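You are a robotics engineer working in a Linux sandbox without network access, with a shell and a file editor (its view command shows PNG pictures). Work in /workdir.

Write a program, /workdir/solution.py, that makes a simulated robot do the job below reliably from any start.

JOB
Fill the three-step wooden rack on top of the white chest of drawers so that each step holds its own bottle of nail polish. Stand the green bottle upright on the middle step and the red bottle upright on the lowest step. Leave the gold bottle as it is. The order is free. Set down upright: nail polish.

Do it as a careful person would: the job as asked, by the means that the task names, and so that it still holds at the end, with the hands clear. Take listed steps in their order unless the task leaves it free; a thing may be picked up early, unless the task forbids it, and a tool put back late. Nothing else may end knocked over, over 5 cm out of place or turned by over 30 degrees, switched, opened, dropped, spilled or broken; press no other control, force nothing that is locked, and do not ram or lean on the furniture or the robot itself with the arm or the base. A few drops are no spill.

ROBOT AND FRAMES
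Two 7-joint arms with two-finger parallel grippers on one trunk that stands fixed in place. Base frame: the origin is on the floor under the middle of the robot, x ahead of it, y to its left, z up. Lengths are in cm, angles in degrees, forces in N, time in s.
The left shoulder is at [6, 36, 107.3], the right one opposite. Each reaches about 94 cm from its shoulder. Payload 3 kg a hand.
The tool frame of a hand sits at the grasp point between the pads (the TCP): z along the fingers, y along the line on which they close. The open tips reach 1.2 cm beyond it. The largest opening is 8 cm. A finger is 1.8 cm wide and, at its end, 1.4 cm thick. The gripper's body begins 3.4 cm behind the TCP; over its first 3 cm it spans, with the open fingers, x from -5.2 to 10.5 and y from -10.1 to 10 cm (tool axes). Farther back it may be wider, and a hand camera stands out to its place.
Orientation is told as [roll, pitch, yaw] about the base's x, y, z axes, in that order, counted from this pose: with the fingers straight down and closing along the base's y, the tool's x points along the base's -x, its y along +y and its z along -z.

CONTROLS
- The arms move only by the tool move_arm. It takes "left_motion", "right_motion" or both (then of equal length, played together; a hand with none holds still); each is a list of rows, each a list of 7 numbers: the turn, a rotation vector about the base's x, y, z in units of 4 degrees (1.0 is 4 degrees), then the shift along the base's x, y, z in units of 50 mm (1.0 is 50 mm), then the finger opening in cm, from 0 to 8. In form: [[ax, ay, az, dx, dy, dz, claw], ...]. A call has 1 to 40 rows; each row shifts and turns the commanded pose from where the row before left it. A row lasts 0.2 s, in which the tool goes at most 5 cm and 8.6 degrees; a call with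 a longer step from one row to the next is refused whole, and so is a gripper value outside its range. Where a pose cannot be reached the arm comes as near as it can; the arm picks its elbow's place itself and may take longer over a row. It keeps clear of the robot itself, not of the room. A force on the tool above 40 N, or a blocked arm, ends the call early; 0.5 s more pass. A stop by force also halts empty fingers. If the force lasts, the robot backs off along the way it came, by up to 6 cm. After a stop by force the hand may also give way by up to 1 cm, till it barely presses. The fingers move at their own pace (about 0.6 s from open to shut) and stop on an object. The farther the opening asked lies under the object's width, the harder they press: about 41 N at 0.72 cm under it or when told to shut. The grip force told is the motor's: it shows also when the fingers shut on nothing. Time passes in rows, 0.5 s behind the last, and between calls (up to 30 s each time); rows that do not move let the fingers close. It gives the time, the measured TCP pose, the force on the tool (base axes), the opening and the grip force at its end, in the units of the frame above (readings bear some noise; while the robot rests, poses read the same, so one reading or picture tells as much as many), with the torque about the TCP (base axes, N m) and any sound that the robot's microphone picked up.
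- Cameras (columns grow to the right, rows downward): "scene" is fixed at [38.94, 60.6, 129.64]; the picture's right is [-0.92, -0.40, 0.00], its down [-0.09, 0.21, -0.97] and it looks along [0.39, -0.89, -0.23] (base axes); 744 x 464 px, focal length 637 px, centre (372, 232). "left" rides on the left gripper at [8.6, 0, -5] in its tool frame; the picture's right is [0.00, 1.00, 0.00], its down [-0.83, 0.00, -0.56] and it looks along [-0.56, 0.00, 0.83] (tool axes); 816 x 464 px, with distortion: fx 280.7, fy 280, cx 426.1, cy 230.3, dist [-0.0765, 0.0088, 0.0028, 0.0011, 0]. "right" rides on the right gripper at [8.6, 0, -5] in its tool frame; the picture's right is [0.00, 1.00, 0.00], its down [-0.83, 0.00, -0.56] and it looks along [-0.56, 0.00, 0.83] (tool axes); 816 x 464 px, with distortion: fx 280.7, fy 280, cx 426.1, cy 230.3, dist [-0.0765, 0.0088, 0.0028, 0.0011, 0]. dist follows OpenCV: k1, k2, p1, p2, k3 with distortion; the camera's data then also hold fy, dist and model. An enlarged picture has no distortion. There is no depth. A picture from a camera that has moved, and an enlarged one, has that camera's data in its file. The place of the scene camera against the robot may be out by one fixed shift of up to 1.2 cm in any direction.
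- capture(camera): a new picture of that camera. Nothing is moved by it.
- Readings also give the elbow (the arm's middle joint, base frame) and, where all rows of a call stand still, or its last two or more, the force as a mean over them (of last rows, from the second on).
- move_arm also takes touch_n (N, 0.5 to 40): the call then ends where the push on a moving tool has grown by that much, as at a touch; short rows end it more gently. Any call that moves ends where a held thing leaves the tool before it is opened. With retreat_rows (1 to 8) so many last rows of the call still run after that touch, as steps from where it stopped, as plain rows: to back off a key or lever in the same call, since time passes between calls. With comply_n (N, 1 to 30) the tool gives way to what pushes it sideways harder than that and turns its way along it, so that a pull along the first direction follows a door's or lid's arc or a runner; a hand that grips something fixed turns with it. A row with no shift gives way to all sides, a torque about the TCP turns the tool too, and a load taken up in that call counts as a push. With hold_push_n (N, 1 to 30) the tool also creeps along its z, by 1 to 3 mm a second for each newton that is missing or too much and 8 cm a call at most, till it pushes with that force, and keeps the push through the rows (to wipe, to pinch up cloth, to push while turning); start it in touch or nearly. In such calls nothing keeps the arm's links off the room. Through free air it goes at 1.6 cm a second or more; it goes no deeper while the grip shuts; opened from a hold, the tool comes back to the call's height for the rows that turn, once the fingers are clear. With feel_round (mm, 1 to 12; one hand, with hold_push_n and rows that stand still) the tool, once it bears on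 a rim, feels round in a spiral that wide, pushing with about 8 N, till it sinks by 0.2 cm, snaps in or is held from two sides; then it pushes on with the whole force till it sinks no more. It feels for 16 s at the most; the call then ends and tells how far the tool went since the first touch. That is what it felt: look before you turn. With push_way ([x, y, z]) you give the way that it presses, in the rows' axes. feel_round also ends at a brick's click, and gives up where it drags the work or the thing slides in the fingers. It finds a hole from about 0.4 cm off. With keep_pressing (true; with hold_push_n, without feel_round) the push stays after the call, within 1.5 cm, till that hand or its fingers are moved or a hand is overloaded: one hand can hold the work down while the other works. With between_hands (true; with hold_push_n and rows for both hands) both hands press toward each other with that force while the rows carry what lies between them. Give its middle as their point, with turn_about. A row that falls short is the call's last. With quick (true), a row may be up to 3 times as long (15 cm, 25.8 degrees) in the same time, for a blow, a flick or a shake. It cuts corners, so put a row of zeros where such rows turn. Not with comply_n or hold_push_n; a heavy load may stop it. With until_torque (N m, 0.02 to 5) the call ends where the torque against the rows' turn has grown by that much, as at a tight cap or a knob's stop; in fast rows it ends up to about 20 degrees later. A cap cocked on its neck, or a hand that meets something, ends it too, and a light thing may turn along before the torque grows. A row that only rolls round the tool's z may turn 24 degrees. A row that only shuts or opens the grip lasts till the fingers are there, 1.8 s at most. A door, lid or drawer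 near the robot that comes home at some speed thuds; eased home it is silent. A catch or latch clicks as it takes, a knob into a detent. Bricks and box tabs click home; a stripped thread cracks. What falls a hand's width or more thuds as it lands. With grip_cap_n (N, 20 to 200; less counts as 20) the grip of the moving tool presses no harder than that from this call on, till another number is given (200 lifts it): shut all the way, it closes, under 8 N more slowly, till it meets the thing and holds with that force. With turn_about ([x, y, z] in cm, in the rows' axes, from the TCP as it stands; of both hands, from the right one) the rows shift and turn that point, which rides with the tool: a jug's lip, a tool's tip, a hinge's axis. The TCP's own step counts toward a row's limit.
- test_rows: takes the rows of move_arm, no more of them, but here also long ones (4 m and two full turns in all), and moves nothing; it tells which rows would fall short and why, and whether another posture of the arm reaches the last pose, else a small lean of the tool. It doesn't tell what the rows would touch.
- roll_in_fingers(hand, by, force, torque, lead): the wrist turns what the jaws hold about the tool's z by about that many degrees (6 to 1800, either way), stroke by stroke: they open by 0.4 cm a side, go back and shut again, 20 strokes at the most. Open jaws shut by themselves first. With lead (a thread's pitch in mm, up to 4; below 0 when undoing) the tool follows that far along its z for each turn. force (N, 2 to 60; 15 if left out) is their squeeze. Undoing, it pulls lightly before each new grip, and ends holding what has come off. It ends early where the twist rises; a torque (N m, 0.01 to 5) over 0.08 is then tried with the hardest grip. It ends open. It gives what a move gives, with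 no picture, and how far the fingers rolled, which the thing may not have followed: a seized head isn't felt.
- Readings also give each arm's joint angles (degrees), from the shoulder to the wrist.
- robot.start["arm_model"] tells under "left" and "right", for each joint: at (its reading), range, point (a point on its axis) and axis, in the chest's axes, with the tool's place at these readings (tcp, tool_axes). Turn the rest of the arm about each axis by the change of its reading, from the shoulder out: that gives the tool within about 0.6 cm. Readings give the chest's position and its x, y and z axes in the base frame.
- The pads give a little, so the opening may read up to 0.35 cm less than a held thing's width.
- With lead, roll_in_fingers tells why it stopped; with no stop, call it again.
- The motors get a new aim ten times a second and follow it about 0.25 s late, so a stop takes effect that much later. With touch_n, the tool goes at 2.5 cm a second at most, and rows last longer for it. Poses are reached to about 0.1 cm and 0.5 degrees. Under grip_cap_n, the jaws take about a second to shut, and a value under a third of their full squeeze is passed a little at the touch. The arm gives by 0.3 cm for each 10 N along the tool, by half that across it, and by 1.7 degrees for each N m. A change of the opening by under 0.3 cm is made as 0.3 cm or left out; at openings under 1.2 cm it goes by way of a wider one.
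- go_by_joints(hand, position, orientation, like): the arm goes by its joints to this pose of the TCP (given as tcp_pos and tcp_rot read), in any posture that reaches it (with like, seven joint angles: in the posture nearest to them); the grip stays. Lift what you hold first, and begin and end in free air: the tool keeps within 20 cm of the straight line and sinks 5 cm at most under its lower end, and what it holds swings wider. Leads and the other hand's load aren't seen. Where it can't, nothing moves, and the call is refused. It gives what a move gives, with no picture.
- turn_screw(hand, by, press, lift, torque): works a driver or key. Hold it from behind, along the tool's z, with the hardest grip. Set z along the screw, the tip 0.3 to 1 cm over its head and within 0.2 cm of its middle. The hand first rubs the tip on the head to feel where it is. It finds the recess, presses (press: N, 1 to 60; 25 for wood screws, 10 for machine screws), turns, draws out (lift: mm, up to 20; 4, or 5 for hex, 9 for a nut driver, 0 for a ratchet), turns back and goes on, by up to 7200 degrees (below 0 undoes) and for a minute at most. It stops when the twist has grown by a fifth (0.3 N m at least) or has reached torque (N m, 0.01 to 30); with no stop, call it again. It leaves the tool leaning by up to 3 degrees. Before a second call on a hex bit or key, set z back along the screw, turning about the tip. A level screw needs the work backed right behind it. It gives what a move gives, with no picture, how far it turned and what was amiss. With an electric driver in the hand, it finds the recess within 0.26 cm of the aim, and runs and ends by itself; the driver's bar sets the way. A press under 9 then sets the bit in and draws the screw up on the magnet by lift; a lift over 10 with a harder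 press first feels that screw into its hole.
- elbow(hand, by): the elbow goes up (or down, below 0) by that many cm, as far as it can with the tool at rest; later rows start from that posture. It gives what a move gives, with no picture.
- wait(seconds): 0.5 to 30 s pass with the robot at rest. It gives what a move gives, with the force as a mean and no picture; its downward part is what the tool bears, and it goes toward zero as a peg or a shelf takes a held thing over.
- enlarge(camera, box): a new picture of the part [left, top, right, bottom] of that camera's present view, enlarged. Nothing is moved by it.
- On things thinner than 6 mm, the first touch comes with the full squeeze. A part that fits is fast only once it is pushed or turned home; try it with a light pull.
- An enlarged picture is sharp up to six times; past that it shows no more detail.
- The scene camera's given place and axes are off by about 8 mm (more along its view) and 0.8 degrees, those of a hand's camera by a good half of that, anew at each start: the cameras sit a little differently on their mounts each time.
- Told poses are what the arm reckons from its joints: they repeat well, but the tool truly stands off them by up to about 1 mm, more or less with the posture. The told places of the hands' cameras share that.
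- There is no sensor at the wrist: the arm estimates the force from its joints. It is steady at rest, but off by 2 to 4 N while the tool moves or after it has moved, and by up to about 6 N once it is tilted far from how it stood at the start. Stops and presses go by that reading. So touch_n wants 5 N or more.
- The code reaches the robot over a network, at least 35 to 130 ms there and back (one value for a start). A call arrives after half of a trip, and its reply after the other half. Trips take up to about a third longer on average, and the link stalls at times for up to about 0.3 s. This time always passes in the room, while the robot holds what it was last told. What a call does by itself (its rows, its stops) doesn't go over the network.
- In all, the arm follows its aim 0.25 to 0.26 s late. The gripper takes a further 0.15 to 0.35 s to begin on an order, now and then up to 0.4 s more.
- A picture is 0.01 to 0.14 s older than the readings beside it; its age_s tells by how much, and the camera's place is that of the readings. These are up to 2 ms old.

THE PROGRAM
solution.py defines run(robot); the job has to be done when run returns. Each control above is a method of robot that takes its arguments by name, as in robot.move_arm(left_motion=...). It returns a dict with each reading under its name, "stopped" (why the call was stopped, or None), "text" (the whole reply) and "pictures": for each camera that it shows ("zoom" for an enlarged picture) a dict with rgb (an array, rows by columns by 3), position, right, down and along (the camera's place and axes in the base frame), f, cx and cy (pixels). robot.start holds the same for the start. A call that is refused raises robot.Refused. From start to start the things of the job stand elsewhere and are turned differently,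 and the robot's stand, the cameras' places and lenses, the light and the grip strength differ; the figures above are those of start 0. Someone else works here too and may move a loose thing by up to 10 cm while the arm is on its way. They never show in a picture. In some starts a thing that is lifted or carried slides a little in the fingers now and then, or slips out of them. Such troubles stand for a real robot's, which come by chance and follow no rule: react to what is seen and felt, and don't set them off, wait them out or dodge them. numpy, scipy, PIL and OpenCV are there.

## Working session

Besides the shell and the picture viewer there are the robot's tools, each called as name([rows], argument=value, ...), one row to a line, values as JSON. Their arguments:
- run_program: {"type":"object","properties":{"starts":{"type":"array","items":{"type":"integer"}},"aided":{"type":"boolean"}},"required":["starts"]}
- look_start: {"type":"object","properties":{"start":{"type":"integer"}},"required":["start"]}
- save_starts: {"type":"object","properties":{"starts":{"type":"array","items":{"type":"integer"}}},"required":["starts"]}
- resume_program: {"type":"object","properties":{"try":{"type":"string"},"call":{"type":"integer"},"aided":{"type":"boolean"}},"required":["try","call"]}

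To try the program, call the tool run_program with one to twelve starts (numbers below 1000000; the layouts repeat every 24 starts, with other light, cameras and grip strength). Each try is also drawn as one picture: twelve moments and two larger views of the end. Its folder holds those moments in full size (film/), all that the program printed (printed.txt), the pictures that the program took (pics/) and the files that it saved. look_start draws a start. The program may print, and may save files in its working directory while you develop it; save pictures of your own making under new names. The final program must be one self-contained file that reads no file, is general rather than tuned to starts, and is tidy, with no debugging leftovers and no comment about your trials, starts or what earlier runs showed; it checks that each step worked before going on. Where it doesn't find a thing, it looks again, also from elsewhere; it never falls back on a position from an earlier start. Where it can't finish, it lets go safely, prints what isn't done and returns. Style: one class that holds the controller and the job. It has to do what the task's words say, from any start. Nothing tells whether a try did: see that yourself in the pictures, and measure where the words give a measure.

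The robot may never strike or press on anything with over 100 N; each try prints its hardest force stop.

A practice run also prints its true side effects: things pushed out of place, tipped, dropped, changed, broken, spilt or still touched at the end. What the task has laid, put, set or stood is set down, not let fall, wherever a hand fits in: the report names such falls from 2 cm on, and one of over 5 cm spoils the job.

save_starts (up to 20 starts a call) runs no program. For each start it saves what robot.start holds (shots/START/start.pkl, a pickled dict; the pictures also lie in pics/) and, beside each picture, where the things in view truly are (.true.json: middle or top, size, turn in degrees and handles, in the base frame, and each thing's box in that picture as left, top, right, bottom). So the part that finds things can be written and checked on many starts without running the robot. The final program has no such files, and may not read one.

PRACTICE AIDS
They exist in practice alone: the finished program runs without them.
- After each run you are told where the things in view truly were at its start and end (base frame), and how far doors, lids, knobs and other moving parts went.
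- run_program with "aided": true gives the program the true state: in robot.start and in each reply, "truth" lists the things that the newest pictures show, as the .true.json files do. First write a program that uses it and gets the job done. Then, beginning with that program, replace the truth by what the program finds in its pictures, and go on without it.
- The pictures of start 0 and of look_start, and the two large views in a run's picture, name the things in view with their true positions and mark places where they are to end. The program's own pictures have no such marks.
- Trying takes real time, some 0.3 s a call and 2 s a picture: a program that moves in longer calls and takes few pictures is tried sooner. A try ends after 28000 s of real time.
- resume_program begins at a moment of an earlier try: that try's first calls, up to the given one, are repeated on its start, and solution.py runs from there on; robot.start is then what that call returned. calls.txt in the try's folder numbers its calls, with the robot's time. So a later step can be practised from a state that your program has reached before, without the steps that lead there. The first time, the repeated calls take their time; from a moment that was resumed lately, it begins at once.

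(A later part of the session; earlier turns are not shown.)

```bash
cd /workdir; ls -la . dev runs; cat dev/core.py
```

```text
.:
total 40
drwxr-xr-x  7 agent agent 4096 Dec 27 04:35 .
drwxr-xr-x 22 root  root  4096 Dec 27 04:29 ..
drwxr-xr-x  2 agent agent 4096 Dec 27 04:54 dev
drwxr-xr-x  2 agent agent 4096 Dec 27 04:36 pics
drwxr-xr-x 12 agent agent 4096 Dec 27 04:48 runs
drwxr-xr-x 14 agent agent 4096 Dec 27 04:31 shots
-rw-r--r--  1 agent agent 4273 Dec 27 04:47 solution.py
drwxr-xr-x  3 agent agent 4096 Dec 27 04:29 start0
-rw-r--r--  1 agent agent 1221 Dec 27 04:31 summ.py

dev:
total 92
drwxr-xr-x 2 agent agent  4096 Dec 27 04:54 .
drwxr-xr-x 7 agent agent  4096 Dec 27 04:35 ..
-rw-r--r-- 1 agent agent  2464 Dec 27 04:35 base.py
-rw-r--r-- 1 agent agent   660 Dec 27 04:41 cam.py
-rw-r--r-- 1 agent agent  6574 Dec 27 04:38 collect1.py
-rw-r--r-- 1 agent agent  7142 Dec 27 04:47 collect2.py
-rw-r--r-- 1 agent agent 21399 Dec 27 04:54 core.py
-rw-r--r-- 1 agent agent   851 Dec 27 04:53 data.py
-rw-r--r-- 1 agent agent  1902 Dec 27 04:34 kin.py
-rw-r--r-- 1 agent agent   869 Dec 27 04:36 mont.py
-rw-r--r-- 1 agent agent  2029 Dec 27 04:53 mounts.pkl
-rw-r--r-- 1 agent agent   330 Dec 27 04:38 showlog.py
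-rw-r--r-- 1 agent agent  1474 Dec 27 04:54 t_all.py
-rw-r--r-- 1 agent agent   982 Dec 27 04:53 t_mount.py
-rw-r--r-- 1 agent agent  1303 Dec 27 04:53 t_pad.py
-rw-r--r-- 1 agent agent  1370 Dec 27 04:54 t_pad2.py

runs:
total 48
drwxr-xr-x 12 agent agent 4096 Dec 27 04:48 .
drwxr-xr-x  7 agent agent 4096 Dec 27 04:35 ..
drwxr-xr-x  4 agent agent 4096 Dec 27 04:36 002_start0
drwxr-xr-x  4 agent agent 4096 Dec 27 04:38 003_start1
drwxr-xr-x  4 agent agent 4096 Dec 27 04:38 003_start3
drwxr-xr-x  4 agent agent 4096 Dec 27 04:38 003_start5
drwxr-xr-x  4 agent agent 4096 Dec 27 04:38 003_start8
drwxr-xr-x  4 agent agent 4096 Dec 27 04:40 004_start2
drwxr-xr-x  4 agent agent 4096 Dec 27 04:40 004_start3
drwxr-xr-x  4 agent agent 4096 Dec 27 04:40 004_start6
drwxr-xr-x  4 agent agent 4096 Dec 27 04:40 004_start8
drwxr-xr-x  4 agent agent 4096 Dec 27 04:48 005_start4
"""Stands the green nail polish on the middle step of the rack and the red one on its lowest step.

Lengths are in cm and angles in degrees. A pose is a pair (position, rotation matrix). A bottle
is the middle of its foot and the direction of its axis. The rack's frame has its origin under
the rack's middle, with x towards the top step and y along the steps.
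"""

from itertools import product
from types import SimpleNamespace

import cv2
import numpy as np
from scipy.optimize import least_squares
from scipy.spatial import cKDTree
from scipy.spatial.transform import Rotation

UP = np.array([0.0, 0.0, 1.0])
FINGERS_DOWN = np.diag([-1.0, 1.0, -1.0])
HANDS = ("right", "left")

# The chest's top counts as level -1, the steps as levels 0 to 2.
CHEST = -1
GOALS = {"green": 1, "red": 0}
LEVEL_NAMES = {0: "lowest", 1: "middle"}
LEVEL_Z = {CHEST: 0.0, 0: 1.2, 1: 4.7, 2: 8.2}
LANE_X = {CHEST: -10.2, 0: -4.8, 1: 0.2, 2: 5.2}
RACK_HALF_LENGTH, RACK_HALF_DEPTH, STEP_DEPTH = 15.0, 7.5, 5.0
LIP_DEPTH, LIP_HEIGHT = 0.4, 0.6

# The bottle's parts as cylinders: radius, lower end, upper end.
GLASS, POLISH, CAP = (1.4, 0.0, 3.6), (1.2, 0.45, 1.85), (0.8, 3.6, 6.75)
BOTTLE_HEIGHT, BOTTLE_BALANCE = 6.8, 2.2

# The outline of a finger pad as its hand's camera sees it (tool frame, y from the pad's face).
PAD_OUTLINE = np.array([[0.98, 0.1, 0.76], [0.98, 0.9, 0.76], [0.98, 0.9, -0.77],
                        [0.98, 0.77, -0.77], [-0.72, 0.77, -0.77], [-0.72, 0.1, -0.77]])

CARRY_GAP = 1.3
HOVER_GAP = 4.5
TRAVEL_HEIGHT = 22.0
VIEWPOINTS = ((-16, 0), (-8, 0), (-16, -9), (-16, 9), (-24, 0), (-4, -10), (-4, 10))
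MOST_ATTEMPTS = 16

RACK_SEEN, BOTTLE_SEEN, BOTTLE_HELD, PADS_SEEN = 0.2, 0.2, 0.15, 0.15


class PolishRackJob:
    """Finds the rack and the bottles, plans each transfer and carries it out under watch."""

    def __init__(self, robot):
        self.robot = robot
        self.reading = robot.start
        self.random = np.random.default_rng(0)
        self.arms = {hand: self.measure_arm(hand) for hand in HANDS}
        self.casts = {camera: np.median(self.chroma(self.log_colours(picture)), axis=(0, 1))
                      for camera, picture in robot.start["pictures"].items()}
        self.profile = self.rack_profile()
        self.clouds = {}
        self.hand = None
        self.aim = None
        self.opening = 8.0
        self.rack = None
        self.bottles = {}
        self.held = None
        self.firm_spots = []

    # ------------------------------------------------------------------ geometry

    @staticmethod
    def unit(vector):
        return vector / np.maximum(np.linalg.norm(vector, axis=-1, keepdims=True), 1e-9)

    @staticmethod
    def turn(rotation_vector):
        return Rotation.from_rotvec(rotation_vector, degrees=True).as_matrix()

    @staticmethod
    def angle(first, second):
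        return np.degrees(np.arctan2(np.linalg.norm(np.cross(first, second)), first @ second))

    def square_to(self, vector, axis):
        return self.unit(vector - (vector @ axis) * axis)

    def turn_onto(self, first, second, share=1.0):
        return self.turn(self.unit(np.cross(first, second)) * self.angle(first, second) * share)

    @staticmethod
    def heading(degrees):
        return np.array([np.cos(np.radians(degrees)), np.sin(np.radians(degrees)), 0.0])

    @staticmethod
    def rack_profile():
        """The corners (x, z) of the rack's cross-section."""
        corners = [(RACK_HALF_DEPTH, LEVEL_Z[2]), (RACK_HALF_DEPTH, 0.0), (-RACK_HALF_DEPTH, 0.0)]
        for level in range(3):
            x, z = level * STEP_DEPTH - RACK_HALF_DEPTH, LEVEL_Z[level]
            corners += [(x, z + LIP_HEIGHT), (x + LIP_DEPTH, z + LIP_HEIGHT), (x + LIP_DEPTH, z)]
            if level < 2:
                corners.append((x + STEP_DEPTH, z))
        return np.array(corners)

    @staticmethod
    def placed(points, racks):
        """Points of the rack's frame in the base frame, for each rack place (x, y, z, yaw)."""
        yaw = np.radians(racks[:, 3:])
        x, y, z = points.T
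        return racks[:, None, :3] + np.stack([x * np.cos(yaw) - y * np.sin(yaw),
                                              x * np.sin(yaw) + y * np.cos(yaw), z + 0 * yaw], -1)

    def from_rack(self, point):
        return self.rack[:3] + self.turn(UP * self.rack[3]) @ np.asarray(point, float)

    def to_rack(self, points):
        return (points - self.rack[:3]) @ self.turn(UP * self.rack[3])

    def level_under(self, point):
        x, y, _ = self.to_rack(point)
        if abs(x) >= RACK_HALF_DEPTH or abs(y) >= RACK_HALF_LENGTH:
            return CHEST
        return int((x + RACK_HALF_DEPTH) // STEP_DEPTH)

    def ground_under(self, point):
        return np.array([point[0], point[1], self.rack[2] + LEVEL_Z[self.level_under(point)]])

    @staticmethod
    def bottle(foot, axis=UP):
        return SimpleNamespace(foot=foot, axis=axis, upright=axis[2] > 0.95)

    @staticmethod
    def along(bottle, height):
        return bottle.foot + height * bottle.axis

    # ------------------------------------------------------------------ pictures

    @staticmethod
    def log_colours(picture):
        return np.log(cv2.GaussianBlur(picture["rgb"].astype(np.float32), (0, 0), 1.0) + 6.0)

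    @staticmethod
    def chroma(logs):
        return logs[..., :2] - logs[..., 1:]

    def view(self, picture, camera):
        """A picture as maps of how dark, wooden, red and green it is, with its camera's place."""
        logs = self.log_colours(picture)
        chroma = self.chroma(logs) - self.casts[camera]
        warm, yellow = chroma[..., 0], chroma[..., 1]
        maps = {"dark": -logs.mean(axis=2) / 0.7,
                "wood": np.clip(np.minimum(warm / 0.15, yellow / 0.28), 0, 1.2),
                "red": np.clip((warm - 1.5 * np.abs(yellow + 0.03)) / 0.35, 0, 1.3),
                "green": np.clip(np.minimum(-warm / 0.22, yellow / 0.08 + 0.2), 0, 1.3)}
        eye = np.array(picture["position"])
        axes = np.array([picture["right"], picture["down"], picture["along"]])
        if camera in HANDS:
            eye, axes = self.camera_place(camera)
        return SimpleNamespace(maps={name: np.float32(image) for name, image in maps.items()},
                               eye=eye, axes=axes, f=picture["f"],
                               centre=np.array([picture["cx"], picture["cy"]]))

    def camera_place(self, hand):
        position, rotation = self.pose(hand)
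        arm = self.arms[hand]
        return position + rotation @ arm.eye, arm.eye_axes @ rotation.T

    def look(self, camera=None, at=None, radius=0.0):
        """A new picture: the whole view, or enlarged to so many cm around a point."""
        camera = camera or self.hand
        lens = self.robot.start["pictures"][camera]
        size = np.array(lens["rgb"].shape[1::-1], float)
        corner, box = np.zeros(2), size
        if at is not None:
            eye, axes = self.camera_place(camera)
            local = axes @ (at - eye)
            scale = lens["f"] / max(local[2], 1.0)
            box = size * np.clip(2 * radius * scale / size[1], 0.25, 1.0)
            middle = local[:2] * scale + [lens["cx"], lens["cy"]]
            corner = np.clip(middle - box / 2, 0, size - box)
        reply = self.robot.enlarge(camera=camera, box=[int(v) for v in (*corner, *(corner + box))])
        return self.view(reply["pictures"]["zoom"], camera)

    @staticmethod
    def project(view, points):
        local = (points - view.eye) @ view.axes.T
        depth = np.maximum(local[..., 2:], 0.5)
        return local[..., :2] / depth * view.f + view.centre, depth

    @staticmethod
    def ray(view, pixel):
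        return np.append((pixel - view.centre) / view.f, 1.0) @ view.axes

    @staticmethod
    def blobs(view, name, least_area):
        """The pixels of each patch of a colour, the largest first."""
        mask = cv2.morphologyEx(np.uint8(view.maps[name] > 0.5), cv2.MORPH_CLOSE, np.ones((3, 3)))
        count, labels, stats, _ = cv2.connectedComponentsWithStats(mask)
        order = sorted(range(1, count), key=lambda i: -stats[i, cv2.CC_STAT_AREA])
        return [np.argwhere(labels == i)[:, ::-1] for i in order[:8]
                if stats[i, cv2.CC_STAT_AREA] >= least_area]

    def contrast(self, view, name, outlines, reach):
        """For each closed outline, how much higher a map is just inside it than just outside."""
        pixels, depth = self.project(view, outlines)
        following = np.roll(pixels, -1, axis=1)
        middle, side = (pixels + following) / 2, following - pixels
        length = np.linalg.norm(side, axis=2)
        area = (pixels[..., 0] * following[..., 1] - pixels[..., 1] * following[..., 0]).sum(axis=1)
        outward = self.unit(side[..., ::-1] * [1, -1]) * np.sign(area)[:, None, None]
        step = outward * np.maximum(reach * view.f / depth, 1.6)
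        inner, outer = (cv2.remap(view.maps[name], np.float32(spot), None, cv2.INTER_LINEAR,
                                  borderValue=np.nan) for spot in (middle - step, middle + step))
        return (np.nan_to_num(np.tanh(inner - outer)) * length).sum(axis=1) / (length.sum(axis=1) + 1e-9)

    def climb(self, score, size, reach, tries=160, rounds=18):
        """Searches coarse to fine for the parameters, each of spread 1, with the best score."""
        mean, spread = np.zeros(size), np.eye(size)
        for index in range(rounds):
            trials = self.random.multivariate_normal(mean, spread, tries)
            trials[0] = mean
            scores = score(trials, reach * 0.75 ** index) - 0.002 * (trials ** 2).sum(axis=1)
            best = trials[np.argsort(-scores)[:18]]
            spread = 0.35 * spread + 0.65 * (best - mean).T @ (best - mean) / len(best)
            mean = best.mean(axis=0)
        return mean

    @staticmethod
    def subdivided(corners, spacing):
        """Points along the sides of a closed polygon."""
        return np.vstack([np.linspace(a, b, int(np.linalg.norm(b - a) / spacing) + 1, endpoint=False)
                          for a, b in zip(corners, np.roll(corners, -1, axis=0))])

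    # ------------------------------------------------------------------ finding things

    def calibrate(self):
        """Corrects the told place of the hand's camera by where it sees the finger pads."""
        arm = self.arms[self.hand]
        position, rotation = self.pose()
        view = self.look(at=position, radius=3.8)
        pad = self.subdivided(PAD_OUTLINE, 0.1) + [0, self.width() / 2, 0]
        pads = [pad, pad * [1, -1, 1]]
        roll_axis = arm.eye_axes[2]

        def score(trials, reach):
            turns = self.turn(np.outer(-0.4 * trials[:, 3], roll_axis))
            seen = [arm.eye + (p - arm.eye - 0.5 * trials[:, None, :3]) @ turns.transpose(0, 2, 1) for p in pads]
            return sum(self.contrast(view, "dark", position + p @ rotation.T, reach) for p in seen) / 2

        best = self.climb(score, 4, 0.4, tries=600, rounds=22)
        arm.calibrated = score(best[None], 0.04)[0] > PADS_SEEN
        if arm.calibrated:
            arm.eye = arm.eye + 0.5 * best[:3]
            arm.eye_axes = arm.eye_axes @ self.turn(0.4 * best[3] * roll_axis).T

    def rack_ends(self):
        return [np.insert(self.profile, 1, y, axis=1) for y in (-RACK_HALF_LENGTH, RACK_HALF_LENGTH)]

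    def rack_outline(self, view, rack):
        """The points of the rack's edges that make up its outline in a view, in order."""
        near, far = self.rack_ends()
        faces = [near, far] + [np.array([near[i - 1], near[i], far[i], far[i - 1]]) for i in range(len(near))]
        edges = np.vstack([self.subdivided(face, 0.2) for face in faces])

        def pixels(points):
            return self.project(view, self.placed(points, rack[None])[0])[0]

        spots = pixels(edges)
        low, scale = spots.min(axis=0), 800 / np.ptp(spots, axis=0).max()
        canvas = np.zeros((810, 810), np.uint8)
        for face in faces:
            cv2.fillPoly(canvas, [np.int32(np.round((pixels(face) - low) * scale + 5))], 1)
        border = max(cv2.findContours(canvas, cv2.RETR_EXTERNAL, cv2.CHAIN_APPROX_NONE)[0], key=len)
        return edges[cKDTree((spots - low) * scale + 5).query(border[::10, 0])[1]]

    def fit_rack(self, view, rack, spread):
        """The rack's place near a guess that best matches the wood in a view, and the match."""
        spread = np.array(spread, float)
        outline = self.rack_outline(view, rack)

        def score(trials, reach):
            return self.contrast(view, "wood", self.placed(outline, rack + trials * spread), reach)

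        best = self.climb(score, 4, spread[0], tries=120)
        return rack + best * spread, score(best[None], 0.2)[0]

    def guess_racks(self, view, blob):
        """Rack places whose extent in the picture is most like that of a patch of wood."""
        corners = np.vstack(self.rack_ends())
        directions = np.array([self.heading(a)[:2] for a in range(0, 360, 15)]).T
        extent = (blob @ directions).max(axis=0)
        middle = view.eye + self.ray(view, blob.mean(axis=0)) * view.f * np.sqrt(380 / len(blob))

        def misfit(rack):
            pixels = self.project(view, self.placed(corners, rack[None])[0])[0]
            return (pixels @ directions).max(axis=0) - extent

        fits = [least_squares(misfit, np.append(middle - 4 * UP, yaw), loss="soft_l1", f_scale=2, max_nfev=25)
                for yaw in (-60, 0, 60)]
        return [fit.x for fit in sorted(fits, key=lambda fit: fit.cost)[:2]]

    def find_rack(self, view):
        """Looks for the rack anywhere in a view; keeps its place if it is seen."""
        guesses = [guess for blob in self.blobs(view, "wood", 1500)[:3] for guess in self.guess_racks(view, blob)
                   if 30 < guess[0] < 120 and abs(guess[1]) < 80 and 50 < guess[2] < 120]
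        fits = [self.fit_rack(view, guess, (0.7, 0.7, 0.7, 1.5)) for guess in guesses]
        rack, match = max(fits, key=lambda fit: fit[1], default=(None, 0.0))
        if match > RACK_SEEN:
            self.rack = self.fit_rack(view, rack, (0.2, 0.2, 0.2, 0.4))[0]
        return match > RACK_SEEN

    def rack_unmoved(self, view):
        rack, match = self.fit_rack(view, self.rack, (0.3, 0.3, 0.0, 0.5))
        return match > RACK_SEEN / 2 and abs(self.to_rack(rack[:3])[0]) < 0.5

    def bottle_match(self, views, colour, feet, axes, reach):
        """How well bottles with these feet and axes match the dark cap and the coloured polish."""
        sweep, rungs = np.linspace(-1, 1, 15), np.linspace(0, 1, 7)[1:-1]
        total = 0.0
        for view in views:
            to_eye = view.eye - feet
            eye_height = (to_eye * axes).sum(axis=1, keepdims=True)
            aside = to_eye - eye_height * axes
            front = self.unit(aside)
            frame = np.stack([front, np.cross(axes, front), axes], axis=1)

            def points(radius, angles, heights):
                angles, heights = np.broadcast_arrays(angles + 0 * eye_height, heights)
                local = np.stack([radius * np.cos(angles), radius * np.sin(angles), heights], axis=-1)
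                return feet[:, None] + local @ frame

            def outline(radius, low, high):
                edge = np.arccos(radius / np.maximum(np.linalg.norm(aside, axis=1, keepdims=True), radius))
                near, far = edge * sweep, np.pi + (np.pi - edge) * sweep
                return np.hstack([points(radius, np.where(eye_height > low, near, -far), low),
                                  points(radius, edge, low + (high - low) * rungs),
                                  points(radius, np.where(eye_height > high, far, -near), high),
                                  points(radius, -edge, high + (low - high) * rungs)])

            top = points(CAP[0], np.linspace(0, 2 * np.pi, 32, endpoint=False), CAP[2])
            total += (0.4 * self.contrast(view, "dark", outline(*CAP), reach)
                      + 0.25 * self.contrast(view, "dark", top, reach)
                      + 0.35 * self.contrast(view, colour, outline(*POLISH), max(reach, 0.12)))
        return total / len(views)

    def fit_bottle(self, views, colour, guess, shifts, leans=(), tries=160):
        """The bottle near a guess that best matches the views, and the match.

        Shifts and leans are the directions, each as long as its spread, in which the cap and
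        the axis may differ from the guess.
        """
        shifts, leans = np.reshape(shifts, (-1, 3)), np.reshape(leans, (-1, 3))
        pivot = (CAP[1] + CAP[2]) / 2

        def bottles(trials):
            axes = self.unit(guess.axis + trials[:, len(shifts):] @ leans)
            return self.along(guess, pivot) + trials[:, :len(shifts)] @ shifts - pivot * axes, axes

        def score(trials, reach):
            return self.bottle_match(views, colour, *bottles(trials), reach)

        best = self.climb(score, len(shifts) + len(leans), 0.35, tries)[None]
        feet, axes = bottles(best)
        return self.bottle(feet[0], axes[0]), score(best, 0.1)[0]

    def refit_resting(self, views, colour, guess):
        """Fits a bottle that stands on its support, or one that lies in any way."""
        flat = 0.5 * np.eye(3)[:2]
        if guess.upright:
            return self.fit_bottle(views, colour, guess, flat)
        swing = 0.15 * self.unit(np.cross(UP, guess.axis))
        if len(views) == 1:
            return self.fit_bottle(views, colour, guess, flat, swing)
        return self.fit_bottle(views, colour, guess, [*flat, 0.5 * UP], [swing, 0.15 * UP], tries=400)

    def find_bottle(self, view, colour):
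        """The bottle of a colour that stands or lies on the chest or on a step, if it is seen."""
        least_area = 0.4 * (view.f / (view.eye[2] - self.rack[2])) ** 2
        lying = np.array([self.heading(a) for a in range(0, 360, 10)])
        fits = []
        for blob, (level, height) in product(self.blobs(view, colour, least_area), LEVEL_Z.items()):
            ray = self.ray(view, blob.mean(axis=0))
            ground = self.rack[2] + height
            polish = view.eye + ray * (ground + GLASS[0] - view.eye[2]) / min(ray[2], -0.05)
            nearby = {self.level_under(polish + 0.8 * self.heading(a)) for a in range(0, 360, 90)}
            if level not in nearby or np.abs(self.to_rack(polish)).max() > 36:
                continue
            feet = polish - 1.1 * lying
            best = np.argmax(self.bottle_match([view], colour, feet, lying, 0.3))
            for guess in (self.bottle(polish - GLASS[0] * UP), self.bottle(feet[best], lying[best])):
                fits.append(self.refit_resting([view], colour, guess))
        bottle, match = max(fits, key=lambda fit: fit[1], default=(None, 0.0))
        return bottle if match > BOTTLE_SEEN else None

    def see_held(self, view=None):
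        """The held bottle as it now hangs in the fingers (base frame); None if it is gone."""
        if self.width() < 0.8:
            return None
        position, rotation = self.pose()
        guess = self.bottle(position + rotation @ self.held.foot, rotation @ self.held.axis)
        view = view or self.look(at=self.along(guess, 4.5), radius=3.5)
        forward = self.unit(np.cross(rotation[:, 1], guess.axis))
        fits = [self.fit_bottle([view], self.held.colour, guess, [0.15 * guess.axis, 0.1 * forward,
                                                                 0.05 * rotation[:, 1]], 0.02 * forward)]
        slid = self.bottle(guess.foot - 1.2 * guess.axis, guess.axis)
        for lean in (0.08, 0.3):
            fits.append(self.fit_bottle([view], self.held.colour, slid, [0.9 * guess.axis, 0.6 * forward,
                                                                        0.05 * rotation[:, 1]],
                                        lean * forward, tries=400))
        bottle, match = max(zip(fits, (0.03, 0.015, 0.0)), key=lambda fit: fit[0][1] + fit[1])[0]
        return bottle if match > BOTTLE_HELD else None

    # ------------------------------------------------------------------ the arms

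    def measure_arm(self, hand):
        """The lengths of an arm's links and the told place of its camera in the tool frame."""
        start = self.robot.start
        model, picture = start["arm_model"][hand], start["pictures"][hand]
        shoulder, elbow, wrist = (np.array(model["point"][i]) for i in (0, 3, 4))
        tool_z, to_tool = np.array(model["tool_axes"][2]), np.array(model["tcp"]) - wrist
        position, rotation = self.pose(hand)
        return SimpleNamespace(
            shoulder=shoulder @ np.array(start["chest axes"]) + start["chest position"],
            upper=np.linalg.norm(elbow - shoulder), fore=np.linalg.norm(wrist - elbow),
            tool=to_tool @ tool_z, offset=np.linalg.norm(np.cross(to_tool, tool_z)),
            sense=np.sign(model["axis"][6] @ tool_z), calibrated=False,
            eye=(picture["position"] - position) @ rotation,
            eye_axes=np.array([picture["right"], picture["down"], picture["along"]]) @ rotation)

    def pose(self, hand=None):
        hand = hand or self.hand
        turn = Rotation.from_euler("xyz", self.reading[f"{hand}_tcp_rot"], degrees=True)
        return np.array(self.reading[f"{hand}_tcp_pos"]), turn.as_matrix() @ FINGERS_DOWN

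    def width(self):
        return self.reading[f"{self.hand}_grip_width"]
```

```bash
cd /workdir; cat solution.py; cat dev/data.py; cat dev/t_all.py; cat dev/showlog.py; cat dev/kin.py
```

```text
import numpy as np, pickle, time
from scipy.spatial.transform import Rotation as Rot
from scipy.optimize import least_squares
R0=np.diag([-1.,1,-1])
def rpy(r): return Rot.from_euler('xyz',r,degrees=True).as_matrix()@R0
def torpy(R): return Rot.from_matrix(R@R0).as_euler('xyz',degrees=True)
class Arm:
    def __init__(s,st,h):
        m=st['arm_model'][h]; C=np.array(st['chest axes']).T; c=np.array(st['chest position'])
        s.at=np.array(m['at']); s.rng=np.array(m['range'])
        s.pt=np.array(m['point'])@C.T+c; s.ax=np.array(m['axis'])@C.T; s.ax/=np.linalg.norm(s.ax,axis=1)[:,None]
        s.tcp=C@np.array(m['tcp'])+c; s.R=Rot.from_matrix(C@np.array(m['tool_axes']).T).as_matrix()
    def fk(s,q):
        R=np.eye(3); t=np.zeros(3); pts=[];axs=[]
        Rs=Rot.from_rotvec(s.ax*np.radians(q-s.at)[:,None]).as_matrix()
        for i in range(7):
            pts.append(R@s.pt[i]+t); axs.append(R@s.ax[i])
            t=t+R@(s.pt[i]-Rs[i]@s.pt[i]); R=R@Rs[i]
        return R@s.tcp+t,R@s.R,np.array(pts),np.array(axs)
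    def ik(s,p,R,q0,w=0.002):
        def f(q):
            a,b,_,_=s.fk(q)
            return np.r_[a-p,Rot.from_matrix(b@R.T).as_rotvec()*30,w*(q-q0)]
        r=least_squares(f,np.clip(q0,s.rng[:,0]+1,s.rng[:,1]-1),bounds=(s.rng[:,0],s.rng[:,1]))
        return r.x,np.linalg.norm(r.fun[:6])
class Dev:
    def __init__(s,robot,h='right'):
        s.r=robot; s.h=h; s.last=robot.start; s.claw=8; s.n=0; s.log=[]
    def keep(s,rep,tag):
        if s.h+'_tcp_pos' in rep: s.last=rep
        s.log.append((tag,dict(rep)))
        h=s.h
        print(tag,rep.get('time'),rep.get(h+'_tcp_pos'),rep.get(h+'_tcp_rot'),'F',rep.get(h+'_force'),'w',rep.get(h+'_grip_width'),rep.get(h+'_grasp_force'),'q',rep.get(h+'_joint angles'),rep.get('stopped'),list(rep.get('pictures',{})))
        return rep
    def save(s): pickle.dump([('start',dict(s.r.start))]+s.log,open('log.pkl','wb'))
    def pose(s): return np.array(s.last[s.h+'_tcp_pos']),rpy(s.last[s.h+'_tcp_rot'])
    def go(s,p,R=None,claw=None,step=3,tag='go',pad=0,**kw):
        p0,Q=s.pose()
        if R is None: R=Q
        if claw is not None: s.claw=claw
        d=np.array(p)-p0; rv=Rot.from_matrix(R@Q.T).as_rotvec(degrees=True)
        n=int(max(1,np.ceil(np.linalg.norm(d)/step),np.ceil(np.linalg.norm(rv)/7)))
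        rows=[[*map(float,rv/n/4),*map(float,d/n/5),s.claw]]*n+[[0,0,0,0,0,0,s.claw]]*pad
        return s.keep(s.r.move_arm(**{s.h+'_motion':rows},**kw),tag)
import cv2
def run(robot):
    st=robot.start; d=Dev(robot); p=st['pictures']['scene']
    def box(X,r):
        c=np.array([p['right'],p['down'],p['along']])@(np.array(X)-p['position']); u=c[:2]/c[2]*p['f']+[p['cx'],p['cy']]; r=r/c[2]*p['f']
        return [int(max(0,u[0]-r*1.6)),int(max(0,u[1]-r)),int(min(744,u[0]+r*1.6)),int(min(464,u[1]+r))]
    def shot(tag,cam,b):
        r=dict(robot.enlarge(camera=cam,box=b)); r['state']={k:v for k,v in d.last.items() if k not in('pictures','truth','text')}; r['hand']='right'; d.log.append((tag,r))
    bs=sorted([t for t in st['truth'] if t['name']=='nail polish bottle' and t['centre'][2]<96],key=lambda t:t['centre'][1])
    shot('red','scene',box(np.array(bs[1]['centre'])+[0,0,1],5))
    robot.go_by_joints(hand='left',position=[46,36,128],orientation=[0,0,0],like=[0,-15,0,110,0,85,0])
    g=np.array(bs[0]['centre']); g[2]=97.1
    R=rpy([0,35,185])
    d.last=robot.go_by_joints(hand='right',position=list(map(float,g+[0,3,17])),orientation=[0,35,-175],like=[10,10,0,110,0,30,-175])
    shot('full','right',[0,0,816,464])
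    import io,contextlib
    with contextlib.redirect_stdout(io.StringIO()):
        for w in (8,5,2):
            d.go(d.pose()[0],R,claw=w,pad=3); shot(f'pads{w}','right',[246,260,606,464])
        d.go(g-R[:,2]*5,R,claw=4); shot('pre','right',[276,200,576,370])
        d.go(g,R); shot('at','right',[276,270,576,440]); shot('side','scene',box(g+[-3,0,5],12))
        d.go(g,R,claw=0,pad=3); shot('held','right',[276,270,576,440]); shot('side2','scene',box(g+[0,0,-1],5))
        d.go(g,R,claw=4,pad=3); d.go(g-R[:,2]*5,R)
    r=robot.test_rows(right_motion=[[0,0,0,2,0,0,4],[0,0,0,6,0,0,4]]); print(r)
    r=robot.test_rows(right_motion=[[0,0,0,2,0,0,4]]); print(r)
    d.log=[l for l in d.log if l[1].get('pictures')]; d.save()
import pickle,numpy as np,glob,importlib
from types import SimpleNamespace as NS
import core
np.set_printoptions(precision=2,suppress=True,linewidth=200)
def load(run):
    L=pickle.load(open(f'../runs/{run}/log.pkl','rb')); st=L[0][1]
    J=core.PolishRackJob(NS(start=st))
    m=np.array([t for t in st['truth'] if 'middle' in t['name']][0]['top'])
    J.true_rack=np.array([m[0]-0.2,m[1],92.,0.]); J.rack=J.true_rack.copy()
    return J,L[1:]
def view(J,r):
    J.reading=r['state']; J.hand=r['hand']; p=list(r['pictures'].values())[0]
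    if 'dist' in p:
        import cv2
        from cam import K
        p=dict(p); Kn=K(p); Kn[1,1]=p['f']; p['rgb']=cv2.undistort(p['rgb'],K(p),np.array(p['dist']),None,Kn)
    v=J.view(p,r['hand']); v.rgb=p['rgb']; return v
RUNS=['003_start1','003_start3','003_start5','003_start8','004_start2','004_start6']
from data import *
import time
M=pickle.load(open('mounts.pkl','rb'))
def tb(r,near):
    bs=[t for t in r['truth'] if t['name']=='nail polish bottle']; cs=[t for t in r['truth'] if t['name']=='polish brush cap']
    b=min(bs,key=lambda t:np.linalg.norm(np.array(t['centre'])-near)); c=np.array(b['centre'])
    k=min(cs,key=lambda t:np.linalg.norm(np.array(t['centre'])-c)); u=np.array(k['centre'])-c; u/=np.linalg.norm(u)
    return c,b['tilt'],u
for run in RUNS:
    J,L=load(run); t0=time.time()
    ok=J.find_rack(J.view(J.robot.start['pictures']['scene'],'scene')); print(run,'scene',ok,J.rack-J.true_rack,round(time.time()-t0,1))
    col='green'; seen=set()
    for t,r in L:
        h=r['hand']
        if t=='fingers':
            v=view(J,r); J.look=lambda **k:v; J.calibrate(); print('  cal',h,J.arms[h].calibrated,J.arms[h].eye-M[run,h][0])
    for t,r in L:
        h=r['hand']; v=view(J,r); t0=time.time()
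        if t=='survey':
            ok=J.find_rack(v); print('  rack',h,ok,J.rack-J.true_rack,round(J.fit_rack(v,J.rack,(.1,.1,.1,.1))[1],2),round(time.time()-t0,1))
        if t in('high','pre','after2'):
            b=J.find_bottle(v,col)
            if b is None: print('  ',t,col,None)
            else:
                c,tilt,u=tb(r,J.along(b,2.35)); print('  ',t,col,J.along(b,2.35)-c,tilt,b.axis if tilt>5 else '',u if tilt>5 else '',J.bottle_match([v],col,b.foot[None],b.axis[None],0.1),round(time.time()-t0,1))
        if t=='after2': col='red'
import sys,pickle
from mont import mont
L=pickle.load(open(sys.argv[1]+'/log.pkl','rb'))
idx=[int(a) for a in sys.argv[4:]] or range(1,len(L))
ims=[list(L[i][1]['pictures'].values())[0]['rgb'][:,:,::-1].copy() for i in idx]
mont(ims,int(sys.argv[2]),'/workdir/pics/a.png',int(sys.argv[3]) or None,[f'{i} {L[i][0]}' for i in idx])
import numpy as np, pickle
from scipy.spatial.transform import Rotation as Rot
from scipy.optimize import least_squares
R0=np.diag([-1.,1,-1])
def rpy(r): return Rot.from_euler('xyz',r,degrees=True).as_matrix()@R0
def torpy(R): return Rot.from_matrix(R@R0).as_euler('xyz',degrees=True)
class Arm:
    def __init__(s,st,h):
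        m=st['arm_model'][h]; C=np.array(st['chest axes']).T; c=np.array(st['chest position'])
        s.at=np.array(m['at']); s.rng=np.array(m['range'])
        s.pt=np.array(m['point'])@C.T+c; s.ax=np.array(m['axis'])@C.T; s.ax/=np.linalg.norm(s.ax,axis=1)[:,None]
        s.tcp=C@np.array(m['tcp'])+c; s.R=Rot.from_matrix(C@np.array(m['tool_axes']).T).as_matrix()
    def fk(s,q):
        R=np.eye(3); t=np.zeros(3); pts=[];axs=[]
        Rs=Rot.from_rotvec(s.ax*np.radians(q-s.at)[:,None]).as_matrix()
        for i in range(7):
            pts.append(R@s.pt[i]+t); axs.append(R@s.ax[i])
            t=t+R@(s.pt[i]-Rs[i]@s.pt[i]); R=R@Rs[i]
        return R@s.tcp+t,R@s.R,np.array(pts),np.array(axs)
    def ik(s,p,R,q0,w=0.002):
        def f(q):
            a,b,_,_=s.fk(q)
            return np.r_[a-p,Rot.from_matrix(b@R.T).as_rotvec()*30,w*(q-q0)]
        r=least_squares(f,np.clip(q0,s.rng[:,0]+1,s.rng[:,1]-1),bounds=(s.rng[:,0],s.rng[:,1]))
        return r.x,np.linalg.norm(r.fun[:6])
if __name__=='__main__':
    np.set_printoptions(precision=1,suppress=True,linewidth=160)
    st=pickle.load(open('../shots/0/start.pkl','rb'))
    A=Arm(st,'right')
    print(A.fk(np.zeros(7)))
    for p in ([95.4,-15,102],[92.7,-18,102],[90.4,-3,98.5],[72.5,-20,97.3],[64.4,-25,97.3],[75,5,97.3],[70,8,97.3]):
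        for th in (0,30,45,55,65):
            o=[]
            for ps in (0,15):
                q,e=A.ik(np.array(p),rpy([0,th,180+ps]),np.array([15,50,0,60,0,20,-175.]))
                o.append(f'{q} e={e:.2f} wz={A.fk(q)[2][4][2]:.1f}')
            print(p,th,*o)
```

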